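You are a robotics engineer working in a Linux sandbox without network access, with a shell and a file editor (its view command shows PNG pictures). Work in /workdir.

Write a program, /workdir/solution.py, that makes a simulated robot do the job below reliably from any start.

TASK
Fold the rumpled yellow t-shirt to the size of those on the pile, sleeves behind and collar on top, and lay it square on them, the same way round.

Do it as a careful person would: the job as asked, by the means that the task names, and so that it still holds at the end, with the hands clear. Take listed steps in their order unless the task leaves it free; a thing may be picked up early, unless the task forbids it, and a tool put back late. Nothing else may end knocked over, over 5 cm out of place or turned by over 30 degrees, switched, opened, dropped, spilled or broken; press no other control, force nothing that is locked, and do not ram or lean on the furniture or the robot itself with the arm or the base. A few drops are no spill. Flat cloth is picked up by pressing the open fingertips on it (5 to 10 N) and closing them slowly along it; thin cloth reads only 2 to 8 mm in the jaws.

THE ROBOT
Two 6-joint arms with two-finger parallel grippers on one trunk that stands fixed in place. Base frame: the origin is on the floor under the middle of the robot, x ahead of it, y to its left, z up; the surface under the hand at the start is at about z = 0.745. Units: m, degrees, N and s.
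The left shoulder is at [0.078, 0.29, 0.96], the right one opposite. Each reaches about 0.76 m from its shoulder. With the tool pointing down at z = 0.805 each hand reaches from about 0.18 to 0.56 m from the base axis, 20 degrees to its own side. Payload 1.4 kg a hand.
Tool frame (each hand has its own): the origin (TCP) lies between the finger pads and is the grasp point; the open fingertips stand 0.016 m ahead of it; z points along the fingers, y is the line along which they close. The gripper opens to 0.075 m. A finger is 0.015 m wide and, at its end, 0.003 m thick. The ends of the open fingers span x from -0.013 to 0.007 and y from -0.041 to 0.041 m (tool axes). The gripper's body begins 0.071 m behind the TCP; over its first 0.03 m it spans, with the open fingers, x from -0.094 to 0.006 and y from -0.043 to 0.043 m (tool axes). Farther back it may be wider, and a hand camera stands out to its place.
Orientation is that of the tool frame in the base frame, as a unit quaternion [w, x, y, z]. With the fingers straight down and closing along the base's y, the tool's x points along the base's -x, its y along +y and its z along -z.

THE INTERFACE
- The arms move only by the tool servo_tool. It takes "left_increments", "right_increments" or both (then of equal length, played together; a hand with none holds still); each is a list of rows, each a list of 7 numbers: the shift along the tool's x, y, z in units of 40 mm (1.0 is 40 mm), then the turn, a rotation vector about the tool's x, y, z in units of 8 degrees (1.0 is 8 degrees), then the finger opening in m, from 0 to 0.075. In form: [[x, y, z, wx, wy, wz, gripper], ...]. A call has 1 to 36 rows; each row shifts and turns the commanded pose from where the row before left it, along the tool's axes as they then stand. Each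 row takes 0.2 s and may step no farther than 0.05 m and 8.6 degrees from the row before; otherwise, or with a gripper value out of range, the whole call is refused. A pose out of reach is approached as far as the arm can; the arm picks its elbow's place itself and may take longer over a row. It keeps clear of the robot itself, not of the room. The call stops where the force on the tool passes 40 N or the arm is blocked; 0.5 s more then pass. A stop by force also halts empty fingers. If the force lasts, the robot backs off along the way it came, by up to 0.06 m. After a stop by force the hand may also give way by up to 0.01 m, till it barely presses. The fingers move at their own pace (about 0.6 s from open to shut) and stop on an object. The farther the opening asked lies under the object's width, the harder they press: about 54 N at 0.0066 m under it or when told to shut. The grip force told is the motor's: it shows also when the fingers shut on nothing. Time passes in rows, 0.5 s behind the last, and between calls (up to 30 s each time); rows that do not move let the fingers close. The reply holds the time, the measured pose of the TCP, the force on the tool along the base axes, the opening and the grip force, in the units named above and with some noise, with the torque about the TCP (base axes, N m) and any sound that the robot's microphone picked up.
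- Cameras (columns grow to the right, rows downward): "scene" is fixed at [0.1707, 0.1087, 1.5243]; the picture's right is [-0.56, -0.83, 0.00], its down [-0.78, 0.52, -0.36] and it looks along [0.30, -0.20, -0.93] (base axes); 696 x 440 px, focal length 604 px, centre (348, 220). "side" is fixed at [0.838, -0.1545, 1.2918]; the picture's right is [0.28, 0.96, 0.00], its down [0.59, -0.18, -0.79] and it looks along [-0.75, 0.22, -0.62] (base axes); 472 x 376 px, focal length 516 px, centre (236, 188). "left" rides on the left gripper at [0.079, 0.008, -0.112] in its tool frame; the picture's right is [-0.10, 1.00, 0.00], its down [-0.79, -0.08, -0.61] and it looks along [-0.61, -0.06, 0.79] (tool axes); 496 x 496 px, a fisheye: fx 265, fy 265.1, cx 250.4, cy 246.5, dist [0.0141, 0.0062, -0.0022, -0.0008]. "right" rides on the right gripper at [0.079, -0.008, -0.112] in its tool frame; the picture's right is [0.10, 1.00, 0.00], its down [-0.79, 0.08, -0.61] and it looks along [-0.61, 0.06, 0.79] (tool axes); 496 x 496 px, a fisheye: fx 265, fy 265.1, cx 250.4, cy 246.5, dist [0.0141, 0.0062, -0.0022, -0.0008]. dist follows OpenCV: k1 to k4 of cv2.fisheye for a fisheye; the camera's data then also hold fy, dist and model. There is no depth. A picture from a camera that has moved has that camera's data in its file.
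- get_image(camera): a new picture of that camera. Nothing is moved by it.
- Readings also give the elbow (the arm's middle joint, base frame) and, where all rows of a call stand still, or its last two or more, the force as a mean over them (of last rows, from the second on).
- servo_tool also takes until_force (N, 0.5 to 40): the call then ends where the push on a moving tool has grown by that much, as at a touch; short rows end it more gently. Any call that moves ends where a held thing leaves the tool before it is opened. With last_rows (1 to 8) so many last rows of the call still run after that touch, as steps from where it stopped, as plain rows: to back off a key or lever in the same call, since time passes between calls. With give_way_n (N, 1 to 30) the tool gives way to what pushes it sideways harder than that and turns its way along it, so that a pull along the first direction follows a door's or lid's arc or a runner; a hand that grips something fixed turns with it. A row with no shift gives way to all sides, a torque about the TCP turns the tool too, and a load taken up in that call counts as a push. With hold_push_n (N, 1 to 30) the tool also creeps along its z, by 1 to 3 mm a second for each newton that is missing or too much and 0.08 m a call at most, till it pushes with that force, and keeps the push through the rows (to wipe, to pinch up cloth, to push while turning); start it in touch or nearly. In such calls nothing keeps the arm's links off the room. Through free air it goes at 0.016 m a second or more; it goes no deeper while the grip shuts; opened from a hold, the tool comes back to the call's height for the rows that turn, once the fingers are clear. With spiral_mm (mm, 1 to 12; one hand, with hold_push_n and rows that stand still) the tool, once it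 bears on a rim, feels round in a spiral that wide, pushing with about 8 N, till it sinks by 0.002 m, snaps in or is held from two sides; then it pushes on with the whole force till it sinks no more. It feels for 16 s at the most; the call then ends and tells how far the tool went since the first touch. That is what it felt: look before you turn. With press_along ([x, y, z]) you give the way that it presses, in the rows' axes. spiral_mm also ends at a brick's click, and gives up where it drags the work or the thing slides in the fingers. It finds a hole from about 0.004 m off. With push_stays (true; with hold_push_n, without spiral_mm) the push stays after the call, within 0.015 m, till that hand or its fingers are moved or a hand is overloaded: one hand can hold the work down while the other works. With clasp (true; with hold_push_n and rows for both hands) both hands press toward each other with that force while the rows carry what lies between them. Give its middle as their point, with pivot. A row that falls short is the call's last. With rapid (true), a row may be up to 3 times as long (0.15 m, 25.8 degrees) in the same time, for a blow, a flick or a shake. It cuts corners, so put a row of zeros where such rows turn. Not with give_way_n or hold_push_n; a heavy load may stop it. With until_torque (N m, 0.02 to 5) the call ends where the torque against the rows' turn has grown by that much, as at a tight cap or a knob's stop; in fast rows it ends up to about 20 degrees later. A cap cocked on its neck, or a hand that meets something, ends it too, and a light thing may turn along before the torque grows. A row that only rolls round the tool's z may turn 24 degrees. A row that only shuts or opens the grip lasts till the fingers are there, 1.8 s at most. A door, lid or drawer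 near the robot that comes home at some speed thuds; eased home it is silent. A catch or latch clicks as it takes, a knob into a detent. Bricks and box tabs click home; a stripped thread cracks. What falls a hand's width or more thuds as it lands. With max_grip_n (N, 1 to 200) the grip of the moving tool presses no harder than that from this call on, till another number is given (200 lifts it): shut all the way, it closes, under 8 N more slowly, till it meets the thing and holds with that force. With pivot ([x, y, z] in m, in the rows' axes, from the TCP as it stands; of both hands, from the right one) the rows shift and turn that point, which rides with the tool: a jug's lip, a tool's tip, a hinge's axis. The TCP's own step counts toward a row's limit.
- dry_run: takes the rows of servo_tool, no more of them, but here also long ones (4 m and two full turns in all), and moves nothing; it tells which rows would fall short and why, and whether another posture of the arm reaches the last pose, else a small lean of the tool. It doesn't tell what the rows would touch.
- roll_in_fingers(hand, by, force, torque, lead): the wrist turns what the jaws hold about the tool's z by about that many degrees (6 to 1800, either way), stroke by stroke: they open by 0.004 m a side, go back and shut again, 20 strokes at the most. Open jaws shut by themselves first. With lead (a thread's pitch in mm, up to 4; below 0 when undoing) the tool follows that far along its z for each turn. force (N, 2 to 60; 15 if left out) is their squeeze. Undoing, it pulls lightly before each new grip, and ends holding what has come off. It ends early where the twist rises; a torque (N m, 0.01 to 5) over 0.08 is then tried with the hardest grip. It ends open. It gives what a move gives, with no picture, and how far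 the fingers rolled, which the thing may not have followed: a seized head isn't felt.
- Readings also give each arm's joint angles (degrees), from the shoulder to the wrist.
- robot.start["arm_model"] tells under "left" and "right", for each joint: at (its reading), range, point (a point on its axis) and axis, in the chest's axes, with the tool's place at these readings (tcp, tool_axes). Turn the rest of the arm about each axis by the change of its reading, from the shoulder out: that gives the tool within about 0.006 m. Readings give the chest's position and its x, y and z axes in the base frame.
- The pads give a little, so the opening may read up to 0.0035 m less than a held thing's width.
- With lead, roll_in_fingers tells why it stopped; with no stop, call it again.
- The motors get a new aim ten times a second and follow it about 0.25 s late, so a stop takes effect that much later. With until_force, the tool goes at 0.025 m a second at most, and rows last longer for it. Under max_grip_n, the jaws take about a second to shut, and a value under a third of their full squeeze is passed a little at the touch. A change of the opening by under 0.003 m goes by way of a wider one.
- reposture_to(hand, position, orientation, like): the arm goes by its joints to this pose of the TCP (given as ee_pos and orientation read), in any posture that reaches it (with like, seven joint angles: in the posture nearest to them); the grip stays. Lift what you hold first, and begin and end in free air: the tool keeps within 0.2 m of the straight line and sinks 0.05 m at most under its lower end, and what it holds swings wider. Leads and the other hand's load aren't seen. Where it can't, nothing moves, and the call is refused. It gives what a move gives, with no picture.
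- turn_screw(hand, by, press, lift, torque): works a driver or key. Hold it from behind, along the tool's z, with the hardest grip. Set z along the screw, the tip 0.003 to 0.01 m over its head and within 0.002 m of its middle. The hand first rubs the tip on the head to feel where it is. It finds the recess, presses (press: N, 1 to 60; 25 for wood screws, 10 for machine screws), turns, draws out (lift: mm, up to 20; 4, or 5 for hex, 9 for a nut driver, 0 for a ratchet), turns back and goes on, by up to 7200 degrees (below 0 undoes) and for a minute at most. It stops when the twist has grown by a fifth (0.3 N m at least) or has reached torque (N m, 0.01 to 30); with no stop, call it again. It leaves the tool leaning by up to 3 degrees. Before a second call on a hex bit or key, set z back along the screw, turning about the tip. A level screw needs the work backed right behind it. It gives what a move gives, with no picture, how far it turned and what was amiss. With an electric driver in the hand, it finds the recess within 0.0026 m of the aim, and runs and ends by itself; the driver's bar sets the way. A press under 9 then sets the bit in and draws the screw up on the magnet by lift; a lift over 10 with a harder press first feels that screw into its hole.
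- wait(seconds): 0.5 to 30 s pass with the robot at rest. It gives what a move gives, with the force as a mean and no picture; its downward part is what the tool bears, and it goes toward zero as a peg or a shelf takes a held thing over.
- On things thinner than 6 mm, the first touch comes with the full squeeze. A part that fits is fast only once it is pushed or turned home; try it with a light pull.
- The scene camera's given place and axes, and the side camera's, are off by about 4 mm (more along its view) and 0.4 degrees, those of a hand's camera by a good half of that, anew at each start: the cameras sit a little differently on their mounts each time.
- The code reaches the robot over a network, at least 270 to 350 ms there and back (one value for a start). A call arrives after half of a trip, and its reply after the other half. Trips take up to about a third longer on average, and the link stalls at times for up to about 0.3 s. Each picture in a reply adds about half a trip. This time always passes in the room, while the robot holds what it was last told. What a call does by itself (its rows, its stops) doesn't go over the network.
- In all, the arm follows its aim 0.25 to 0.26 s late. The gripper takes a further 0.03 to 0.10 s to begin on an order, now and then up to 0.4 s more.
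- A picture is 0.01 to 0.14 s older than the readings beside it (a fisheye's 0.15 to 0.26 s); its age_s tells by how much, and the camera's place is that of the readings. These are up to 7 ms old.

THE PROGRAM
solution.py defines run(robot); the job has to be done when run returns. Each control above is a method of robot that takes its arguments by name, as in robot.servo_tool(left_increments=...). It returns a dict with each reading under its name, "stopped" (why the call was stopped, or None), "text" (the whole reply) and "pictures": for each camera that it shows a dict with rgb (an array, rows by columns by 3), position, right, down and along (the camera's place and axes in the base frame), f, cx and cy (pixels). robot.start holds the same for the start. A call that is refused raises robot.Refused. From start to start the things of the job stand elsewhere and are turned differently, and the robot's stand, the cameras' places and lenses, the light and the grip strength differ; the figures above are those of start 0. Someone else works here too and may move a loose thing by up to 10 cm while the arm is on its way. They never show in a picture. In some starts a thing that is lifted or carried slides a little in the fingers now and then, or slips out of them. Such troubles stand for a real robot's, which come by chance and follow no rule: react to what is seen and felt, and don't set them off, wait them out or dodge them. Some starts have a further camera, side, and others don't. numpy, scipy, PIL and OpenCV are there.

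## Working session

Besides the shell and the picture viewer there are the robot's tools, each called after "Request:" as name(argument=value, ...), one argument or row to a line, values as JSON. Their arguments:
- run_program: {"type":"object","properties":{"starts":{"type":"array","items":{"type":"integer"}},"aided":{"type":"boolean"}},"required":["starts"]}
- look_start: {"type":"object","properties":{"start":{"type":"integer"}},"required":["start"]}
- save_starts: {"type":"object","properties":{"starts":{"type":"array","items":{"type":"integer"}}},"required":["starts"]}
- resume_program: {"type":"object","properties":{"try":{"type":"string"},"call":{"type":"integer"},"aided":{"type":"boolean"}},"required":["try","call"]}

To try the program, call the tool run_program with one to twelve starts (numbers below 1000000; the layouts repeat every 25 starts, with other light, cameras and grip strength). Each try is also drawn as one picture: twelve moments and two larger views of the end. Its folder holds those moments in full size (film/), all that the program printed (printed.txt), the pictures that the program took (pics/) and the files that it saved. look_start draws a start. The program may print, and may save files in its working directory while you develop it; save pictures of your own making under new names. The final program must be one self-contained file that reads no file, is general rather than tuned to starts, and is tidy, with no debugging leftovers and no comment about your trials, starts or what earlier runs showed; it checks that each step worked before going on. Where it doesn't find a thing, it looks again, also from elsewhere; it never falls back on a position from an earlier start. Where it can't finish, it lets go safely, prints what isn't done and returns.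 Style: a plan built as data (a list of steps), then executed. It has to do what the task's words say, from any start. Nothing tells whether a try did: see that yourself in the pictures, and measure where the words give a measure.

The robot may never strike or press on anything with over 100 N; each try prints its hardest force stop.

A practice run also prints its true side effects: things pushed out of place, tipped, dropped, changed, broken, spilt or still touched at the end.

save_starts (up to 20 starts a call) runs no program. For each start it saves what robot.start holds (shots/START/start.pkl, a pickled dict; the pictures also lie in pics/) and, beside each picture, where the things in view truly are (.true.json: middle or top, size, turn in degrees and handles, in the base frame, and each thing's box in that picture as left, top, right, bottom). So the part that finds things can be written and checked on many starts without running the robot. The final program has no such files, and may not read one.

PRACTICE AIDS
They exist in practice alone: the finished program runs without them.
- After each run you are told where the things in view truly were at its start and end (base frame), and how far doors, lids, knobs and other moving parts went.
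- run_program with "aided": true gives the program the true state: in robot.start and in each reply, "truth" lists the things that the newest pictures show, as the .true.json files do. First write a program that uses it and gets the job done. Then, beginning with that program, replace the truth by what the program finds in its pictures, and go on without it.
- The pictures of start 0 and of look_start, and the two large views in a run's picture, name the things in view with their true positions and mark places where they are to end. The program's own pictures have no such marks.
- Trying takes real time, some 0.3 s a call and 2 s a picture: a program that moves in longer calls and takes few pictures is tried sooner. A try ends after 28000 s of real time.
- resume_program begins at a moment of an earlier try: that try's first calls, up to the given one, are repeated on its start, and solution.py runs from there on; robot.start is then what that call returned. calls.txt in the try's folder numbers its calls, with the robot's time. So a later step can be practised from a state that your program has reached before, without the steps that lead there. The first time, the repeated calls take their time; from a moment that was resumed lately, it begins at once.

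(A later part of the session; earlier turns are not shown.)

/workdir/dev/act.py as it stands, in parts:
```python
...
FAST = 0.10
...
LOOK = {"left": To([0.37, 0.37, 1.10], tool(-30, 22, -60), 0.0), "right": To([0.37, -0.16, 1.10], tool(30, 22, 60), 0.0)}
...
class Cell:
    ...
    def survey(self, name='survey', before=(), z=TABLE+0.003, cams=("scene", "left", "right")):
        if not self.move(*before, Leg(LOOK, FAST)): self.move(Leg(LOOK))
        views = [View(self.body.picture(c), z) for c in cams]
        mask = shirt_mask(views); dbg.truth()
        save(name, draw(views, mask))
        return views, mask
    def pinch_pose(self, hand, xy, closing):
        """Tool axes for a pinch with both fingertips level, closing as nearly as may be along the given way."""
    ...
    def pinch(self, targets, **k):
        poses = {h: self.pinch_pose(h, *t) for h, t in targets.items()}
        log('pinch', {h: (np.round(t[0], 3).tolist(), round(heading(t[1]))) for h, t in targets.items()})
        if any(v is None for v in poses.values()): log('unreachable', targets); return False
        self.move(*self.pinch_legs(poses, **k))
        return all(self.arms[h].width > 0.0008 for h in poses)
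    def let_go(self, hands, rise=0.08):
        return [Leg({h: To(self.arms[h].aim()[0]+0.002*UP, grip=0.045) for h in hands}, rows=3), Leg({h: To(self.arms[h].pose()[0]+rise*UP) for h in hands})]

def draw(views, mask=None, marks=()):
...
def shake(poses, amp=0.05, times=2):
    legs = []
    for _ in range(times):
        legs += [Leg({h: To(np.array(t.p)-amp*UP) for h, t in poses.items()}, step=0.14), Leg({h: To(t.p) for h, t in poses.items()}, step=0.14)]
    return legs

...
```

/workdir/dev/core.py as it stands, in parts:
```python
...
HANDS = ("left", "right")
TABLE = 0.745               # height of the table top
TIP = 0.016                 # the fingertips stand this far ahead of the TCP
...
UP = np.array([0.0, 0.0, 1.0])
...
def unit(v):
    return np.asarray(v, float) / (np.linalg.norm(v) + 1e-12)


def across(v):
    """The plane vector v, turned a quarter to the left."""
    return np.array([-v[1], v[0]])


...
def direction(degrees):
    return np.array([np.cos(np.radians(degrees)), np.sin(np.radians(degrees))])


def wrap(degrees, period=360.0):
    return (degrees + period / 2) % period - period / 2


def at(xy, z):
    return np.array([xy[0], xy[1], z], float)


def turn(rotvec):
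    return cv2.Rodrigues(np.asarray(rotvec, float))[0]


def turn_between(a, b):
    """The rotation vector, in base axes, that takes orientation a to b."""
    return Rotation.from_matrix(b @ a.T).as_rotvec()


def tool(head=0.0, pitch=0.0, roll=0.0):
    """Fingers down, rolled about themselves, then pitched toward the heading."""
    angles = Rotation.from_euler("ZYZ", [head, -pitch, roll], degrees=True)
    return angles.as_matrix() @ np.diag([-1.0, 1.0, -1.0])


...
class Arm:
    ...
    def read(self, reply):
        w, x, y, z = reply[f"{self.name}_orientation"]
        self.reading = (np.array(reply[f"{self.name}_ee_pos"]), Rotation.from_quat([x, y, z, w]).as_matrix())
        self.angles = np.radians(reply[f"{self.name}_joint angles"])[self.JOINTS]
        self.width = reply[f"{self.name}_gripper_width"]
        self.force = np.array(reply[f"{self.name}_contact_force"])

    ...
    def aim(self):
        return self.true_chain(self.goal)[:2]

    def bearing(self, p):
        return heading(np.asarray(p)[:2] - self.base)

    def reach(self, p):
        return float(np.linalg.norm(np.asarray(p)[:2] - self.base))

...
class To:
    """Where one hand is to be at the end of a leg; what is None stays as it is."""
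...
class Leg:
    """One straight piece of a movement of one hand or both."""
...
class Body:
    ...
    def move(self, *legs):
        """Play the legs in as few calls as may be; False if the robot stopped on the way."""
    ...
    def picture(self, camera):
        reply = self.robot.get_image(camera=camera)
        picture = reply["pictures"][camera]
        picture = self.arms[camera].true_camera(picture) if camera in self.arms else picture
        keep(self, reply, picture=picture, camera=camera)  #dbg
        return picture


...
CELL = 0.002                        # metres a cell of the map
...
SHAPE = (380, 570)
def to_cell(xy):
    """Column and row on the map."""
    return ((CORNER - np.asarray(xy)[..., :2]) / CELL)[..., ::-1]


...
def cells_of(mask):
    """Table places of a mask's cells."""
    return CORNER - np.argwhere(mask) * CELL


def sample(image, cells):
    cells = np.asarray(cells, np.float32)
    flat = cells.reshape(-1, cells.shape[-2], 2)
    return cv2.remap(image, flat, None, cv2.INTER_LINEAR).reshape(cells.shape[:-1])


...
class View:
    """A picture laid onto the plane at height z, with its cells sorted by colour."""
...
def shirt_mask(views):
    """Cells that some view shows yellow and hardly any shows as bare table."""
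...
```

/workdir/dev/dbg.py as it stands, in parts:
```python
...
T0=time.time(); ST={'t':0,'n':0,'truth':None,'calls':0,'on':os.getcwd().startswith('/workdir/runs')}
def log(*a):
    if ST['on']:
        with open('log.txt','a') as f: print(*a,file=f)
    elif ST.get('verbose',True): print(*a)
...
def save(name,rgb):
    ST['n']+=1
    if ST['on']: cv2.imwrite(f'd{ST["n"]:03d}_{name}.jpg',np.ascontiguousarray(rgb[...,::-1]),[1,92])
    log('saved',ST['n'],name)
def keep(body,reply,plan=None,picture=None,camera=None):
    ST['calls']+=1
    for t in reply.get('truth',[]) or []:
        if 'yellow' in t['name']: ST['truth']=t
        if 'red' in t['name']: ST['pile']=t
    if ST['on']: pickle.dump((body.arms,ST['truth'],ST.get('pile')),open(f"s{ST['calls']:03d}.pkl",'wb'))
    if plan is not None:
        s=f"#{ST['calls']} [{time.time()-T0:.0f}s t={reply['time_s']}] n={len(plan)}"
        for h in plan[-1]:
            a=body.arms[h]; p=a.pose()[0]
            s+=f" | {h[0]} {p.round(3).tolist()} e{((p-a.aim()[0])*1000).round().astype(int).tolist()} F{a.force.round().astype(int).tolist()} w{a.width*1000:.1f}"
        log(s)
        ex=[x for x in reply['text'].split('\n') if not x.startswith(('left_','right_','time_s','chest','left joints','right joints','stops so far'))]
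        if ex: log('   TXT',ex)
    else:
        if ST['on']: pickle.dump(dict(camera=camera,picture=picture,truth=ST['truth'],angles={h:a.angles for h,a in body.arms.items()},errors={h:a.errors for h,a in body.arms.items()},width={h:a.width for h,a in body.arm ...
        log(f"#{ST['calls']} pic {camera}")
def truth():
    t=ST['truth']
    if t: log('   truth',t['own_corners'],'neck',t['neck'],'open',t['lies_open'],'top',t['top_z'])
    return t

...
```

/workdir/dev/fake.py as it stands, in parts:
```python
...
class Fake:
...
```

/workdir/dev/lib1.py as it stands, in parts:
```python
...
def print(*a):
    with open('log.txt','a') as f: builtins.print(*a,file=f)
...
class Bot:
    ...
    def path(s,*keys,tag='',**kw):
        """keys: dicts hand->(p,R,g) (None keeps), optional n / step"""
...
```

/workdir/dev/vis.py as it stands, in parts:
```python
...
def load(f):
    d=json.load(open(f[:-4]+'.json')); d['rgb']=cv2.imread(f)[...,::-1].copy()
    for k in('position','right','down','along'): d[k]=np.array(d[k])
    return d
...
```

Request:
resume_program(
  try="008_start26",
  call=47,
  aided=true,
)

```text
start 26: the program ran to its end; ended at 162 s after 10 calls; force stops 0; side effects: none; picture: runs/010_start26/film.png
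truly, at the start (base frame, m): small yellow t-shirt middle [0.386, 0.139, 0.779], its own corners (two of the hem, then the upper outer ends) [[0.377, 0.102, 0.747], [0.364, 0.159, 0.747], [0.374, 0.238, 0.746], [0.441, 0.103, 0.746]], the middle of its top edge [0.38, 0.17, 0.803], 19% lying open; folded red t-shirt middle [0.408, -0.277, 0.776], turned -73.0 degrees; folded blue t-shirt middle [0.406, -0.27, 0.755], turned -75.0 degrees
truly, at the end (base frame, m): small yellow t-shirt middle [0.408, 0.113, 0.749], its own corners (two of the hem, then the upper outer ends) [[0.27, 0.272, 0.758], [0.267, 0.001, 0.757], [0.503, -0.137, 0.749], [0.525, 0.337, 0.751]], the middle of its top edge [0.6, 0.097, 0.747], 88% lying open; folded red t-shirt middle [0.408, -0.277, 0.776], turned -73.0 degrees; folded blue t-shirt middle [0.406, -0.27, 0.755], turned -75.0 degrees
```

```bash
cd /workdir; cut -c1-240 runs/010_start26/log.txt; tail -12 runs/010_start26/calls.txt; SC=2.5 BOX="(90,350,100,420)" python3 dev/surv.py 010 26
```

```text
resumed keys ['stopped', 'text', 'time_s', 'chest position', 'chest axes', 'taken', 'truth', 'pictures', 'arm_model']
pinch {'left': ([0.544, 0.266], 90), 'right': ([0.55, -0.011], 90)}
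#48 [920s t=146.7] n=15 | l [0.547, 0.259, 0.759] e[5, -7, 13] F[-2, -1, 2] w5.3 | r [0.554, 0.002, 0.763] e[11, 13, 20] F[0, 1, 5] w4.1
#49 [943s t=150.4] n=13 | l [0.469, 0.259, 1.216] e[-1, -11, 1] F[-2, -1, -4] w5.3 | r [0.47, -0.02, 1.215] e[0, 10, 0] F[-2, 0, -4] w3.8
#50 pic left
#51 pic right
#52 pic scene
   truth [[0.489, 0.253, 1.217], [0.492, -0.014, 1.213], [0.507, -0.026, 0.87], [0.5, 0.29, 0.874]] neck [0.449, 0.096, 0.802] open 0.13 top 1.23
#53 [981s t=156.5] n=17 | l [0.243, 0.26, 0.785] e[3, -10, 0] F[2, -2, 1] w5.3 | r [0.248, -0.008, 0.79] e[8, 22, 5] F[2, 4, 1] w3.8
#54 [992s t=159.9] n=12 | l [0.369, 0.367, 1.101] e[-1, -3, 1] F[-4, -2, -6] w0.0 | r [0.375, -0.159, 1.093] e[5, 1, -7] F[-3, -2, -5] w0.0
#55 pic scene
#56 pic left
#57 pic right
   truth [[0.27, 0.272, 0.758], [0.267, 0.001, 0.757], [0.503, -0.137, 0.749], [0.525, 0.337, 0.751]] neck [0.6, 0.097, 0.747] open 0.88 top 0.774
saved 1 survey
area 0.13252
46 131.5 s get_image
47 132.1 s get_image
48 146.7 s servo_tool
49 150.4 s servo_tool
50 150.8 s get_image
51 151.3 s get_image
52 151.9 s get_image
53 156.5 s servo_tool
54 159.9 s servo_tool
55 160.2 s get_image
56 160.9 s get_image
57 161.6 s get_image
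```

View /workdir/pics/v.jpg

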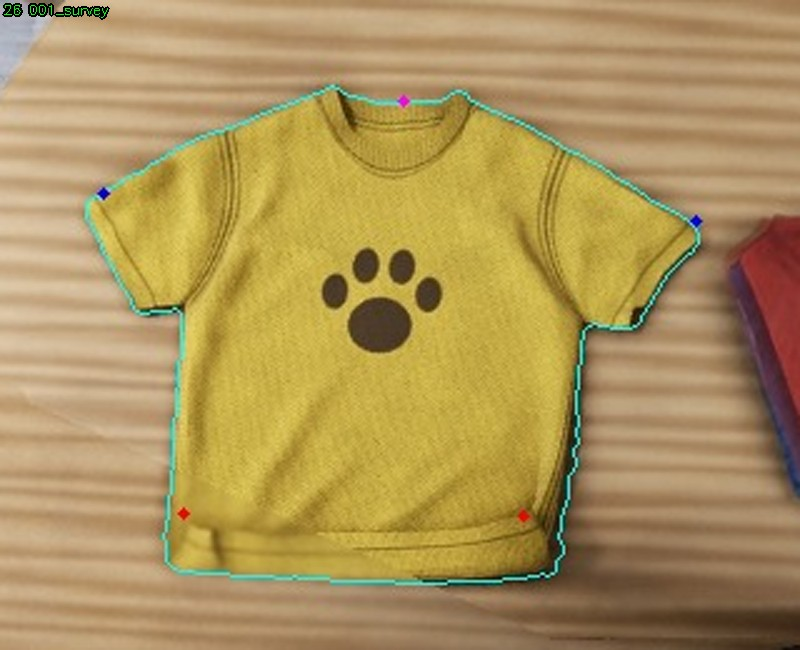

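View /workdir/runs/010_start26/film.png

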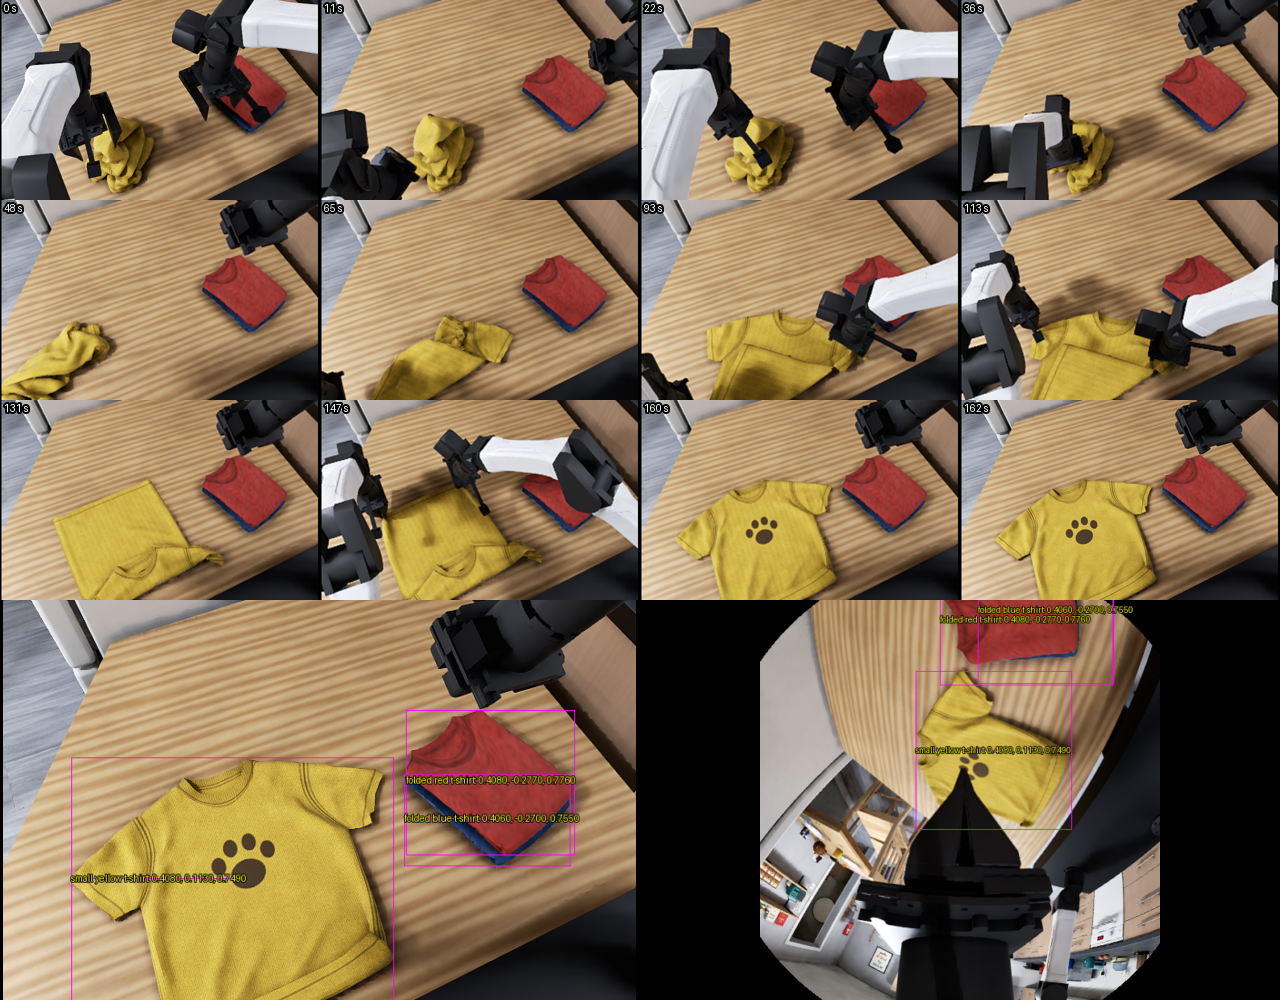

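```bash
cd /workdir/dev; cat > shirt.py <<'E'
from core import *

# Half the flat shirt's outline: (to the side of its middle, down from the top of the collar).
HALF = np.array([(0.0, 0.010), (0.035, 0.008), (0.052, 0.0), (0.135, 0.040), (0.245, 0.106), (0.200, 0.184),
                 (0.160, 0.183), (0.160, 0.425), (0.0, 0.425)])
OUTLINE = np.vstack([HALF, HALF[-2:0:-1] * [-1, 1]])


@dataclass
class Frame:
    """Where a garment lies: the top of its collar, and the heading from hem to collar."""
    top: np.ndarray
    head: float

    @property
    def up(self):
        return direction(self.head)

    @property
    def left(self):
        return across(self.up)

    def place(self, side, down):
        return self.top + np.multiply.outer(side, self.left) - np.multiply.outer(down, self.up)

    def measure(self, xy):
        return (xy - self.top) @ self.left, (self.top - xy) @ self.up


def fill(polygon):
    canvas = np.zeros(SHAPE, np.uint8)
    cv2.fillPoly(canvas, [np.round(to_cell(polygon) * 16).astype(np.int32)], 1, shift=4)
    return canvas > 0


def signed_distance(mask):
    inside = mask.astype(np.uint8)
    return CELL * (cv2.distanceTransform(1 - inside, cv2.DIST_L2, 5) - cv2.distanceTransform(inside, cv2.DIST_L2, 5))


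def along_outline(polygon, gap=0.008):
    ends = np.roll(polygon, -1, 0)
    return np.vstack([np.linspace(a, b, max(int(np.linalg.norm(b - a) / gap), 1), endpoint=False) for a, b in zip(polygon, ends)])


def fit_flat(mask):
    """The flat shirt's outline laid on the mask: its frame and the share that they have in common."""
    distance, rim, middle = signed_distance(mask), along_outline(OUTLINE), cells_of(mask).mean(0)

    def misfit(x):
        return sample(distance, to_cell(Frame(x[:2], x[2]).place(*rim.T)))

    def slope(x):
        return np.array([(misfit(x + e) - misfit(x - e)) / (2 * e.sum()) for e in np.diag([0.002, 0.002, 0.5])]).T

    best = (0.0, None)
    for head in range(0, 360, 30):
        x = least_squares(misfit, np.r_[middle + 0.2 * direction(head), head], slope, loss="cauchy", f_scale=0.008,
                          x_scale=[1, 1, 250], max_nfev=25).x
        frame = Frame(x[:2], wrap(x[2]))
        shape = fill(frame.place(*OUTLINE.T))
        best = max(best, ((shape & mask).sum() / (shape | mask).sum(), frame), key=lambda b: b[0])
    return best[1], best[0]
E
cat >> act.py <<'E'

def both(cell, x, z, pitch, w, yc):
    return {h: To([x, yc+s*w/2, z], tool(cell.arms[h].bearing([x, yc+s*w/2])*min(pitch/60, 0.8), pitch)) for h, s in zip(HANDS, (1, -1))}

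def lay(cell, a, b, width, length=0.42, yc=0.13, near=0.24, opening=0.05):
    if not cell.pinch({'left': a, 'right': b}, opening=opening): return cell.let_go(HANDS), False
    P = {h: cell.arms[h].pose()[0] for h in HANDS}
    top = TABLE+length+0.03
    high = both(cell, 0.62, top+0.03, 80, width, yc)
    ok = cell.move(Leg({h: To(P[h]+0.08*UP) for h in HANDS}, 0.06), Leg(high, 0.07), *shake(high, 0.06),
                   Leg(both(cell, 0.70, top, 85, width, yc), rows=2), Leg({}, rows=1),
                   Leg(both(cell, near+0.07, 0.79, 5, width, yc), 0.05), Leg(both(cell, near, 0.772, 0, width, yc), 0.025))
    ok = ok and all(cell.arms[h].width > 0.0008 for h in HANDS)
    return cell.let_go(HANDS), ok

def arc(hand, start, end, z_end, height, r0, r1=None, n=6, step=0.035):
    """legs carrying the fingertips from start over to end"""
    legs = []
    r1 = r0 if r1 is None else r1
    for t in np.arange(1, n+1)/n:
        s = (1-np.cos(np.pi*t))/2; s = 0.6*s+0.4*t
        r = turn(t*turn_between(r0, r1))@r0
        tip = at(start+(end-start)*s, TABLE+(z_end-TABLE)*t+height*np.sin(np.pi*t))
        legs.append(Leg({hand: To(tip-TIP*r[:, 2], r)}, step))
    return legs

def tip(arm):
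    p, r = arm.pose(); return p+TIP*r[:, 2]
E
cat > ../solution.py <<'E'
import sys,os
sys.path.insert(0,'/workdir/dev')
from act import *
from shirt import *
def fold_one(c,h,end,height,z_end):
    arm=c.arms[h]; r0=arm.aim()[1]
    pose=c.pinch_pose(h,end,r0[:2,1]); r1=pose[1] if pose else r0
    if r1[:,1]@r0[:,1]<0: r1=r0
    legs=arc(h,tip(arm)[:2],end,z_end,height,r0,r1)
    p=legs[-1].hands[h].p; way=at(unit(end-tip(arm)[:2]),0)
    return legs+[Leg({h:To(p+0.008*way+0.002*UP,grip=0.04)},rows=3),Leg({h:To(p+0.015*way+0.07*UP)})]
def run(robot):
    c=Cell(robot,('008_start26',47))
    a=(np.array([0.564-0.02,0.288-0.015]),(0,1)); b=(np.array([0.57-0.02,-0.033+0.015]),(0,1))
    legs,ok=lay(c,a,b,0.30)
    views,mask=c.survey(before=legs)
    f,iou=fit_flat(mask); log('fit',f,iou)
    S=dict(zip(HANDS,(1,-1)))
    c.pinch({h:(f.place(s*0.215,0.14),f.left) for h,s in S.items()},opening=0.04)
    for h,s in S.items():
        c.move(*fold_one(c,h,f.place(s*(0.19-0.2),0.14),0.085,TABLE+0.014),Leg({h:LOOK[h]},FAST))
    views,mask=c.survey()
    t=dbg.truth(); hem=sorted([np.array(p[:2]) for p in t['own_corners'][:2]],key=lambda p:-p[1])
    c.pinch({h:(p+0.02*f.up-s*0.006*f.left,f.left) for (h,s),p in zip(S.items(),hem)},opening=0.04)
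    for h,s in S.items():
        c.move(*fold_one(c,h,f.place(s*0.045,0.405),0.04,TABLE+0.010),Leg({h:LOOK[h]},FAST))
    views,mask=c.survey()
E
python3 - <<'E'
import pickle,time
from act import *
from shirt import *
views=[View(pickle.load(open(f'../runs/010_start26/p{n:03d}.pkl','rb'))['picture'],TABLE+0.003) for n in (55,56,57)]
mask=shirt_mask(views);t=time.time();f,iou=fit_flat(mask);print(f,iou,time.time()-t)
im=draw(views);cv2.polylines(im,[np.round(to_cell(f.place(*OUTLINE.T))*16).astype(np.int32)],True,(0,0,255),1,cv2.LINE_AA,4)
cv2.imwrite('../pics/v.jpg',cv2.resize(im[90:350,100:420,::-1],None,fx=2.5,fy=2.5,interpolation=cv2.INTER_CUBIC))
E
```

```text
Frame(top=array([0.6121189, 0.1055443]), head=np.float64(-3.0498441017868174)) 0.9060679344838958 0.06939148902893066
```

Request:
resume_program(
  try="008_start26",
  call=47,
  aided=true,
)

```text
start 26: the program ran to its end; ended at 224 s after 20 calls; force stops 0; side effects: none; picture: runs/011_start26/film.png
truly, at the start (base frame, m): small yellow t-shirt middle [0.386, 0.139, 0.779], its own corners (two of the hem, then the upper outer ends) [[0.377, 0.102, 0.747], [0.364, 0.159, 0.747], [0.374, 0.238, 0.746], [0.441, 0.103, 0.746]], the middle of its top edge [0.38, 0.17, 0.803], 19% lying open; folded red t-shirt middle [0.408, -0.277, 0.776], turned -73.0 degrees; folded blue t-shirt middle [0.406, -0.27, 0.755], turned -75.0 degrees
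truly, at the end (base frame, m): small yellow t-shirt middle [0.366, 0.141, 0.754], its own corners (two of the hem, then the upper outer ends) [[0.184, 0.24, 0.752], [0.175, 0.078, 0.754], [0.435, 0.181, 0.775], [0.443, 0.127, 0.766]], the middle of its top edge [0.556, 0.141, 0.747], 47% lying open; folded red t-shirt middle [0.408, -0.277, 0.776], turned -73.0 degrees; folded blue t-shirt middle [0.406, -0.27, 0.755], turned -75.0 degrees
```

```bash
cd /workdir; cp pics/v.jpg pics/v0.jpg; grep -v " pic " runs/011_start26/log.txt | cut -c1-240 ; SC=2 BOX="(90,350,100,400)" python3 dev/surv.py 011 26
```

```text
pinch {'left': ([0.544, 0.273], 90), 'right': ([0.55, -0.018], 90)}
#48 [57s t=142.0] n=15 | l [0.547, 0.265, 0.759] e[5, -8, 13] F[5, 0, 5] w4.3 | r [0.554, -0.006, 0.763] e[11, 12, 21] F[-3, -1, 4] w4.1
#49 [112s t=149.5] n=31 | l [0.243, 0.272, 0.771] e[3, -8, -1] F[3, -3, -2] w4.3 | r [0.245, -0.004, 0.774] e[5, 16, 2] F[4, 5, -2] w4.1
#50 [174s t=158.7] n=12 | l [0.369, 0.367, 1.1] e[-1, -3, 0] F[-4, -2, -7] w0.0 | r [0.375, -0.158, 1.092] e[5, 2, -8] F[-1, 0, -3] w0.0
   truth [[0.262, 0.276, 0.756], [0.258, -0.014, 0.756], [0.529, -0.111, 0.747], [0.523, 0.36, 0.748]] neck [0.614, 0.126, 0.747] open 0.91 top 0.768
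saved 1 survey
fit Frame(top=array([0.62573543, 0.13427071]), head=np.float64(0.3538034266971408)) 0.930049748508919
pinch {'left': ([0.484, 0.348], 90), 'right': ([0.487, -0.082], 90)}
#54 [341s t=183.7] n=14 | l [0.488, 0.346, 0.759] e[3, -2, 11] F[-4, 0, 4] w3.4 | r [0.49, -0.074, 0.761] e[5, 8, 15] F[1, 1, 4] w3.6
#55 [394s t=189.4] n=24 | l [0.371, 0.367, 1.097] e[1, -3, -3] F[2, 0, -1] w0.0
#56 [429s t=195.0] n=23 | r [0.374, -0.159, 1.101] e[4, 1, 1] F[1, 1, 0] w0.0
#57 [431s t=196.0] n=1 | l [0.371, 0.368, 1.097] e[1, -2, -3] F[0, 0, -2] w0.0 | r [0.374, -0.159, 1.101] e[4, 1, 1] F[-1, 0, -2] w0.0
   truth [[0.283, 0.252, 0.778], [0.3, 0.0, 0.762], [0.507, 0.116, 0.791], [0.51, 0.121, 0.765]] neck [0.613, 0.126, 0.747] open 0.52 top 0.793
saved 2 survey
   truth [[0.283, 0.252, 0.778], [0.3, 0.0, 0.762], [0.507, 0.116, 0.791], [0.51, 0.121, 0.765]] neck [0.613, 0.126, 0.747] open 0.52 top 0.793
pinch {'left': ([0.303, 0.246], 90), 'right': ([0.32, 0.006], 90)}
#61 [541s t=211.5] n=15 | l [0.308, 0.236, 0.764] e[4, -10, 11] F[-1, -1, 10] w2.2 | r [0.325, 0.016, 0.762] e[5, 10, 13] F[2, 1, 6] w2.9
#62 [578s t=216.2] n=18 | l [0.37, 0.368, 1.1] e[0, -2, 0] F[-3, -3, -5] w0.0
#63 [608s t=220.9] n=19 | r [0.372, -0.159, 1.097] e[2, 1, -3] F[-2, -2, -5] w0.0
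#64 [610s t=222.0] n=1 | l [0.37, 0.368, 1.101] e[0, -2, 1] F[-2, -2, -2] w0.0 | r [0.372, -0.159, 1.097] e[2, 1, -3] F[0, 0, -2] w0.0
   truth [[0.184, 0.24, 0.752], [0.175, 0.078, 0.754], [0.435, 0.181, 0.775], [0.443, 0.127, 0.766]] neck [0.556, 0.141, 0.747] open 0.47 top 0.786
saved 3 survey
```

View /workdir/pics/v.jpg

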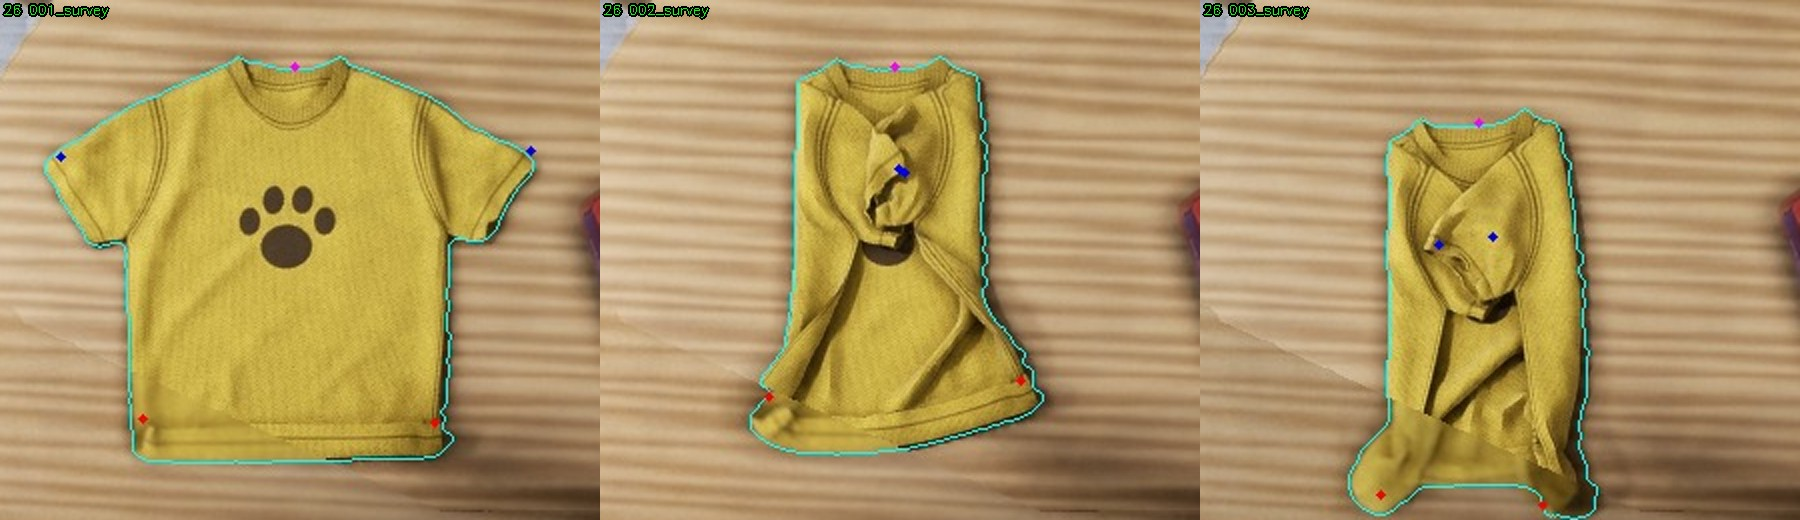

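```bash
cd /workdir; python3 - <<'E'
d=open('dev/dbg.py').read()
d=d.replace("[{time.time()-T0:.0f}s t={reply['time_s']}]","[{time.time()-T0:.0f}s cpu{time.process_time():.1f} t={reply['time_s']}]")
open('dev/dbg.py','w').write(d)
E
cat > solution.py <<'E'
import sys,os,time,pickle,re
sys.path.insert(0,'/workdir/dev')
from act import *
from shirt import *
def rows_to(pose, targets):
    rows=[]
    for p,r in targets:
        p0,r0=pose
        rows.append([*(r0.T@(p-p0)/0.04),*(np.degrees(r0.T@turn_between(r0,r))/8),0.04]); pose=(p,r)
    return [[float(v) for v in r] for r in rows]
def hand(h,lean,cam_out):
    s=1 if h=='left' else -1
    return tool(-90*s,lean) if cam_out else tool(90*s,-lean)
def run(robot):
    c=Cell(robot); S=dict(zip(HANDS,(1,-1)))
    for cam_out in (True,False):
        for lean in (15,25,35,45):
            yc=0.10
            pose=lambda w,x,z:{h:To([x,yc+s*w/2,z],hand(h,lean,cam_out),0.04) for h,s in S.items()}
            c.move(Leg({h:To([0.33,yc+s*0.2,0.97]) for h,s in S.items()},FAST))
            c.move(Leg(pose(0.36,0.33,0.97),FAST))
            res={}
            for h in HANDS:
                xs=np.arange(0.34,0.15,-0.01)
                T=[(np.array([x,yc+S[h]*0.065,0.755]),hand(h,lean,cam_out)) for x in xs]
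                txt=robot.dry_run(**{h+'_increments':rows_to(c.arms[h].command,T)})['text']
                m=re.search(r'row (\d+): ([^;]*)',txt)
                res[h]=(round(xs[int(m.group(1))-1],2),m.group(2)) if m else 'ok'
            c.move(Leg(pose(0.24,0.33,0.97)),Leg(pose(0.06,0.33,0.97),0.01))
            log('RESULT cam_out',cam_out,'lean',lean,'gap',round(c.arms['left'].pose()[0][1]-c.arms['right'].pose()[0][1],3),res)
    c.move(Leg({h:To([0.33,0.1+s*0.2,0.97]) for h,s in S.items()},FAST))
    for k in range(2):
        views,mask=c.survey()
        f,iou=fit_flat(mask)
    c.move(Leg(LOOK))
E
```

```text
(no output)
```

Request:
run_program(
  starts=[0],
  aided=true,
)

```text
start 0: the program ran to its end; ended at 63 s after 50 calls; force stops 0; side effects: none; picture: runs/012_start0/film.png
truly, at the start (base frame, m): small yellow t-shirt middle [0.385, 0.145, 0.779], its own corners (two of the hem, then the upper outer ends) [[0.317, 0.145, 0.747], [0.374, 0.146, 0.746], [0.415, 0.051, 0.746], [0.327, 0.227, 0.751]], the middle of its top edge [0.477, 0.139, 0.746], 21% lying open; folded red t-shirt middle [0.363, -0.279, 0.776], turned -106.0 degrees; folded blue t-shirt middle [0.361, -0.275, 0.755], turned -109.0 degrees
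truly, at the end (base frame, m): small yellow t-shirt middle [0.385, 0.145, 0.779], its own corners (two of the hem, then the upper outer ends) [[0.317, 0.145, 0.747], [0.374, 0.146, 0.746], [0.415, 0.051, 0.746], [0.327, 0.227, 0.751]], the middle of its top edge [0.477, 0.139, 0.746], 21% lying open; folded red t-shirt middle [0.363, -0.279, 0.776], turned -106.0 degrees; folded blue t-shirt middle [0.361, -0.275, 0.755], turned -109.0 degrees
```

```bash
cd /workdir; grep -E "RESULT|TXT" runs/012_start0/log.txt | cut -c1-220; tail -14 runs/012_start0/log.txt | cut -c1-100
```

```text
   TXT ['left hand out of reach, approached as far as the arm can: row 8 (row 8: the arm would meet the other arm; short by 0.009 m and 0.0 degrees)']
RESULT cam_out True lean 15 gap 0.143 {'left': (np.float64(0.2), "the arm would meet the robot's body"), 'right': (np.float64(0.2), "the arm would meet the robot's body")}
   TXT ['left hand out of reach, approached as far as the arm can: row 11 (row 11: the arm would meet the other arm; short by 0.006 m and 0.0 degrees)']
RESULT cam_out True lean 25 gap 0.121 {'left': (np.float64(0.2), "the arm would meet the robot's body"), 'right': (np.float64(0.2), "the arm would meet the robot's body")}
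RESULT cam_out True lean 35 gap 0.083 {'left': (np.float64(0.2), "the arm would meet the robot's body"), 'right': (np.float64(0.2), "the arm would meet the robot's body")}
RESULT cam_out True lean 45 gap 0.037 {'left': (np.float64(0.2), "the arm would meet the robot's body"), 'right': (np.float64(0.2), "the arm would meet the robot's body")}
RESULT cam_out False lean 15 gap 0.08 {'left': (np.float64(0.2), "the arm would meet the robot's body"), 'right': (np.float64(0.34), 'joint 6 at its end (1 is at the shoulder)')}
RESULT cam_out False lean 25 gap 0.037 {'left': (np.float64(0.2), "the arm would meet the robot's body"), 'right': (np.float64(0.34), 'joint 6 at its end (1 is at the shoulder)')}
RESULT cam_out False lean 35 gap 0.023 {'left': (np.float64(0.2), "the arm would meet the robot's body"), 'right': (np.float64(0.34), 'joint 6 at its end (1 is at the shoulder)')}
RESULT cam_out False lean 45 gap 0.026 {'left': (np.float64(0.2), "the arm would meet the robot's body"), 'right': (np.float64(0.34), 'joint 6 at its end (1 is at the shoulder)')}
#25 [79s cpu1.6 t=54.6] n=3 | l [0.333, 0.283, 0.968] e[3, -17, -2] F[-4, -4, -1] w40.0 | r [0.331, 
#26 [83s cpu1.6 t=57.3] n=9 | l [0.373, 0.358, 1.093] e[3, -12, -7] F[4, 3, 6] w0.0 | r [0.368, -0.1
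#27 pic scene
#28 pic left
#29 pic right
   truth [[0.317, 0.145, 0.747], [0.374, 0.146, 0.746], [0.415, 0.051, 0.746], [0.327, 0.227, 0.751]
saved 1 survey
#30 [94s cpu2.0 t=60.1] n=1 | l [0.373, 0.358, 1.093] e[3, -12, -7] F[2, 1, 2] w0.0 | r [0.368, -0.1
#31 pic scene
#32 pic left
#33 pic right
   truth [[0.317, 0.145, 0.747], [0.374, 0.146, 0.746], [0.415, 0.051, 0.746], [0.327, 0.227, 0.751]
saved 2 survey
#34 [101s cpu2.3 t=62.8] n=1 | l [0.373, 0.358, 1.093] e[3, -12, -7] F[1, 0, 2] w0.0 | r [0.367, -0.
```

```bash
cd /workdir; cat >> dev/act.py <<'E'

def facing(closing, lean=0.0, tilt=0.0, camera=None):
    """Fingers down, closing along the given way; lean swings the tips away from the camera's side, tilt swings them along closing."""
    y = at(unit(closing), 0.0); x = np.cross(y, -UP)
    if camera is not None and x[:2]@camera < 0: x, y, tilt = -x, -y, -tilt
    return np.array([x, y, -UP]).T @ turn([-np.radians(tilt), 0, 0]) @ turn([0, -np.radians(lean), 0])

def edge_legs(cell, grips, opening=0.04, depth=0.028, shift=0.6, press=1.0, above=0.07, close=4):
    """grips: hand -> (point on the edge, way into the cloth, tool axes)"""
    rows = {}
    for h, (edge, inward, r) in grips.items():
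        way = at(unit(inward), 0.0); slope = abs(r[2, 1]); span = opening*abs(r[:, 1]@way)
        centre = at(edge, TABLE) + (depth - span/2)*way
        low = centre + slope*opening/2*UP - TIP*r[:, 2]
        sink = press*np.interp(cell.arms[h].reach(edge), [0.25, 0.55], [0.010, 0.019])*UP
        rows[h] = (low, sink, low + shift*span/2*way - slope*opening/2*UP - sink, r)
    return [Leg({h: To(p+above*UP, r, opening) for h, (p, s, e, r) in rows.items()}, FAST),
            Leg({h: To(p+(above-0.01)*UP, r) for h, (p, s, e, r) in rows.items()}),
            Leg({h: To(p+0.012*UP, r) for h, (p, s, e, r) in rows.items()}),
            Leg({h: To(p-s, r) for h, (p, s, e, r) in rows.items()}, rows=2),
            Leg({h: To(e, r, 0.0) for h, (p, s, e, r) in rows.items()}, rows=close)]

def tips_to(r, xy, z, grip=None):
    return To(at(xy, z)-TIP*r[:, 2], r, grip)

def over(cell, ends, height, z_end, sweep=0.045, n=6, opening=0.035):
    """ends: hand -> (place, tool axes); carry over in an arc, let go and stroke the end flat"""
    legs = []; S = {h: tip(cell.arms[h])[:2] for h in ends}; R0 = {h: cell.arms[h].aim()[1] for h in ends}
    for t in np.arange(1, n+1)/n:
        s = 0.3*(1-np.cos(np.pi*t))+0.4*t
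        legs.append(Leg({h: tips_to(turn(t*turn_between(R0[h], r))@R0[h], S[h]+(e-S[h])*s, TABLE+(z_end-TABLE)*t+height*np.sin(np.pi*t)) for h, (e, r) in ends.items()}, 0.035))
    W = {h: unit(e-S[h]) for h, (e, r) in ends.items()}
    return legs+[Leg({h: tips_to(r, e+0.008*W[h], z_end+0.004, opening) for h, (e, r) in ends.items()}, rows=3),
                 Leg({h: tips_to(r, e+(0.008+sweep)*W[h], z_end+0.002) for h, (e, r) in ends.items()}, 0.02),
                 Leg({h: tips_to(r, e+(0.018+sweep)*W[h], z_end+0.07) for h, (e, r) in ends.items()})]

def peek(cell, name, cams=('side',)):
    for cam in cams:
        try: save(name+'_'+cam, cell.body.picture(cam)['rgb'])
        except Exception as e: log('nopic', e)
    dbg.truth()
E
cat > solution.py <<'E'
import sys,os
sys.path.insert(0,'/workdir/dev')
from act import *
from shirt import *
S=dict(zip(HANDS,(1,-1))); X=np.array([1.0,0]); Y=np.array([0,1.0])
def run(robot):
    c=Cell(robot,('008_start26',47))
    R=lambda h,lean,tilt=0,cl=X: facing(cl,lean,tilt,S[h]*across(cl))
    c.move(*edge_legs(c,{'left':(np.array([0.566,0.288-0.02]),-X,R('left',15)),'right':(np.array([0.571,-0.033+0.02]),-X,R('right',30))}))
    P={h:c.arms[h].pose()[0] for h in HANDS}; w=0.29; yc=0.13
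    both=lambda x,z,lean,tilt:{h:tips_to(R(h,lean,tilt),[x,yc+s*w/2],z) for h,s in S.items()}
    high=both(0.62,1.19,15,75)
    c.move(Leg({h:To(P[h]+0.08*UP) for h in HANDS},0.06),Leg(high,0.07),*shake(high,0.06),Leg(both(0.71,1.16,15,85),rows=2),Leg(both(0.71,1.15,15,85)),
           Leg(both(0.32,0.775,15,5),0.05),Leg(both(0.25,0.757,15,0),0.025),
           Leg({h:To(t.p,t.r,0.035) for h,t in both(0.243,0.76,15,0).items()},rows=3),Leg(both(0.225,0.76,15,0),0.02),Leg(both(0.225,0.84,15,0)))
    views,mask=c.survey('flat')
    f,iou=fit_flat(mask); log('fit',f,iou)
    T=lambda h,xy: c.pinch_pose(h,xy,f.left)[1]
    c.move(*edge_legs(c,{h:(f.place(s*0.16,0.395),-s*f.left,T(h,f.place(s*0.15,0.395))) for h,s in S.items()}))
    for h,s in S.items():
        e=f.place(s*0.058,0.395)
        c.move(*over(c,{h:(e,T(h,e))},0.033,TABLE+0.012),Leg({h:LOOK[h]},FAST))
    views,mask=c.survey('hems')
    c.move(*edge_legs(c,{h:(f.place(s*0.225,0.14),-s*f.left,T(h,f.place(s*0.215,0.14))) for h,s in S.items()}))
    for h,s in S.items():
        e=f.place(s*-0.003,0.14)
        c.move(*over(c,{h:(e,T(h,e))},0.08,TABLE+(0.014 if s>0 else 0.02),sweep=0.055),Leg({h:LOOK[h]},FAST))
    views,mask=c.survey('sleeves'); peek(c,'strip')
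    side,down=f.measure(cells_of(mask)); mid=np.mean(side[down>down.max()-0.05]); end=np.percentile(down[abs(side-mid)<0.07],99.5); log('strip',mid,end)
    c.move(*edge_legs(c,{h:(f.place(mid+s*0.062,end),f.up,R(h,32,0,f.up)) for h,s in S.items()},depth=0.032,opening=0.045))
    legs=over(c,{h:(f.place(s*0.062,0.065),R(h,32,10,f.up)) for h,s in S.items()},0.14,TABLE+0.028,n=8)
    c.move(*legs[:4]); peek(c,'half'); c.move(*legs[4:])
    views,mask=c.survey('package'); peek(c,'package')
    side,down=f.measure(cells_of(mask)); end=np.percentile(down,99.5); mid=np.mean(side[down>end-0.05]); log('package',mid,end,np.ptp(side),np.ptp(down))
    c.move(*edge_legs(c,{'right':(f.place(mid,end),f.up,R('right',25,22,f.up))},depth=0.045,opening=0.065,close=5))
    p=tip(c.arms['right'])
    c.move(Leg({'right':tips_to(R('right',25,20,f.up),p[:2]+0.02*f.up,0.85)}),Leg({'right':tips_to(R('right',25,10,f.up),p[:2]+0.03*f.up,1.02)}))
    peek(c,'hang',('side','scene','left'))
    pile=dbg.ST['pile']; g=Frame(np.array(pile['centre'][:2])+0.1145*direction(pile['yaw']+90),pile['yaw']+90)
    Rp=lambda tilt: facing(-g.up,0,tilt,g.left)
    c.move(Leg({'right':tips_to(Rp(-15),g.place(0,0.0),1.02)},0.04),Leg({'right':tips_to(Rp(-15),g.place(0,0.0),1.01)},rows=2))
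    peek(c,'above',('side','scene'))
    c.move(Leg({'right':tips_to(Rp(-15),g.place(0,0.16),0.83)},0.025),Leg({'right':tips_to(Rp(-15),g.place(0,0.195),0.80)},0.02))
    peek(c,'down')
    c.move(Leg({'right':tips_to(Rp(-15),g.place(0,0.205),0.805,0.06)},rows=3),Leg({'right':tips_to(Rp(-15),g.place(0,0.235),0.89)}))
    views,mask=c.survey('end',z=0.80); peek(c,'end')
E
cd dev; python3 - <<'E'
import sys;sys.path.insert(0,'..')
from fake import *
import dbg,pickle,solution,act
from shirt import *
f=Fake(26)
arms,_,_=pickle.load(open('../runs/008_start26/s047.pkl','rb'))
for h in HANDS: f.arms[h].command,f.arms[h].goal=arms[h].command,arms[h].goal
def survey(self,name='',before=(),**k):
    self.move(*before,Leg(act.LOOK,act.FAST)); fr=Frame(np.array([0.645,0.13]),0.0)
    L={'sleeves':0.425,'package':0.225}.get(name)
    return None,fill(fr.place(*(OUTLINE if L is None else np.array([(0.095,0),(0.095,L),(-0.095,L),(-0.095,0)])).T))
act.Cell.survey=survey; solution.peek=lambda *a:None
solution.run(f)
E
```

```text
#48 [0s cpu0.9 t=3.5] n=13 | l [0.546, 0.272, 0.743] e[0, 0, 0] F[0, 0, 1] w4.0 | r [0.551, -0.021, 0.74] e[0, 0, 0] F[-1, 0, 0] w4.0
   TXT ['']
#49 [1s cpu1.3 t=11.5] n=36 | l [0.225, 0.279, 0.829] e[0, 0, 0] F[0, 0, 1] w35.0 | r [0.225, -0.019, 0.829] e[0, 0, 0] F[-1, 0, 0] w35.0
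   TXT ['']
#50 [1s cpu1.3 t=12.6] n=1 | l [0.225, 0.279, 0.855] e[0, 0, 0] F[0, 0, 1] w35.0 | r [0.225, -0.019, 0.855] e[0, 0, 0] F[-1, 0, 0] w35.0
   TXT ['']
#51 [1s cpu1.3 t=14.2] n=4 | l [0.37, 0.37, 1.1] e[0, 0, 0] F[0, 0, 1] w4.0 | r [0.37, -0.16, 1.1] e[0, 0, 0] F[-1, 0, 0] w4.0
   TXT ['']
fit Frame(top=array([0.64433695, 0.12980032]), head=np.float64(0.0037665335304382097)) 1.0
#52 [1s cpu1.5 t=18.1] n=15 | l [0.249, 0.27, 0.751] e[0, 0, 0] F[0, 0, 1] w4.0 | r [0.249, -0.01, 0.749] e[0, 0, 0] F[-1, 0, 0] w4.0
   TXT ['']
#53 [1s cpu1.6 t=23.1] n=21 | l [0.37, 0.37, 1.1] e[0, 0, 0] F[0, 0, 1] w4.0
   TXT ['']
#54 [1s cpu1.7 t=28.2] n=21 | r [0.37, -0.16, 1.1] e[0, 0, 0] F[-1, 0, 0] w4.0
   TXT ['']
#55 [1s cpu1.7 t=29.2] n=1 | l [0.37, 0.37, 1.1] e[0, 0, 0] F[0, 0, 1] w4.0 | r [0.37, -0.16, 1.1] e[0, 0, 0] F[-1, 0, 0] w4.0
   TXT ['']
#56 [1s cpu1.9 t=32.9] n=14 | l [0.504, 0.335, 0.745] e[0, 0, 0] F[0, 0, 1] w4.0 | r [0.502, -0.075, 0.744] e[0, 0, 0] F[-1, 0, 0] w4.0
   TXT ['']
#57 [1s cpu2.1 t=39.1] n=27 | l [0.37, 0.37, 1.1] e[0, 0, 0] F[0, 0, 1] w4.0
   TXT ['']
#58 [2s cpu2.3 t=45.0] n=25 | r [0.37, -0.16, 1.1] e[0, 0, 0] F[-1, 0, 0] w4.0
   TXT ['']
#59 [2s cpu2.4 t=46.0] n=1 | l [0.37, 0.37, 1.1] e[0, 0, 0] F[0, 0, 1] w4.0 | r [0.37, -0.16, 1.1] e[0, 0, 0] F[-1, 0, 0] w4.0
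   TXT ['']
strip -0.0008135676083081092 0.4223409428069779
#60 [2s cpu2.5 t=49.5] n=13 | l [0.245, 0.199, 0.749] e[0, 0, 0] F[0, 0, 1] w4.0 | r [0.245, 0.058, 0.744] e[0, 0, 0] F[-1, 0, 0] w4.0
   TXT ['']
#61 [2s cpu2.6 t=52.1] n=9 | l [0.411, 0.2, 0.913] e[0, 0, 0] F[0, 0, 1] w4.0 | r [0.411, 0.059, 0.913] e[0, 0, 0] F[-1, 0, 0] w4.0
   TXT ['']
#62 [2s cpu2.9 t=56.1] n=16 | l [0.64, 0.2, 0.856] e[0, 0, 0] F[0, 0, 1] w35.0 | r [0.635, 0.057, 0.843] e[0, 0, 0] F[-1, 0, 0] w35.0
   TXT ['']
#63 [2s cpu2.9 t=58.0] n=5 | l [0.37, 0.37, 1.1] e[0, 0, 0] F[0, 0, 1] w4.0 | r [0.37, -0.16, 1.1] e[0, 0, 0] F[-1, 0, 0] w4.0
   TXT ['']
package -0.0017057196261899435 0.22433611935017836 0.1900147249936176 0.22401248981416236
#64 [2s cpu3.0 t=61.6] n=14 | r [0.448, 0.121, 0.739] e[0, 0, 0] F[-1, 0, 0] w4.0
   TXT ['']
#65 [2s cpu3.1 t=64.3] n=9 | r [0.48, 0.121, 1.034] e[0, 0, 0] F[-1, 0, 0] w4.0
   TXT ['']
#66 [3s cpu3.3 t=69.8] n=23 | r [0.514, -0.245, 1.025] e[0, 0, 0] F[-1, 0, 0] w4.0
   TXT ['']
#67 [3s cpu3.4 t=73.2] n=13 | r [0.327, -0.302, 0.815] e[0, 0, 0] F[-1, 0, 0] w4.0
   TXT ['']
#68 [3s cpu3.4 t=75.2] n=6 | r [0.289, -0.313, 0.905] e[0, 0, 0] F[-1, 0, 0] w60.0
   TXT ['']
#69 [3s cpu3.4 t=77.9] n=9 | l [0.37, 0.37, 1.1] e[0, 0, 0] F[0, 0, 1] w4.0 | r [0.37, -0.16, 1.1] e[0, 0, 0] F[-1, 0, 0] w4.0
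   TXT ['']
```

Request:
resume_program(
  try="008_start26",
  call=47,
  aided=true,
)

```text
start 26: the program ran to its end; ended at 223 s after 47 calls; force stops 2, the hardest at 40 N; side effects: none; picture: runs/013_start26/film.png
truly, at the start (base frame, m): small yellow t-shirt middle [0.386, 0.139, 0.779], its own corners (two of the hem, then the upper outer ends) [[0.377, 0.102, 0.747], [0.364, 0.159, 0.747], [0.374, 0.238, 0.746], [0.441, 0.103, 0.746]], the middle of its top edge [0.38, 0.17, 0.803], 19% lying open; folded red t-shirt middle [0.408, -0.277, 0.776], turned -73.0 degrees; folded blue t-shirt middle [0.406, -0.27, 0.755], turned -75.0 degrees
truly, at the end (base frame, m): small yellow t-shirt middle [0.496, -0.117, 0.776], its own corners (two of the hem, then the upper outer ends) [[0.475, -0.256, 0.797], [0.455, -0.258, 0.801], [0.469, -0.109, 0.746], [0.61, -0.021, 0.756]], the middle of its top edge [0.552, -0.044, 0.747], 33% lying open; folded red t-shirt middle [0.408, -0.277, 0.776], turned -73.0 degrees; folded blue t-shirt middle [0.406, -0.27, 0.755], turned -75.0 degrees
```

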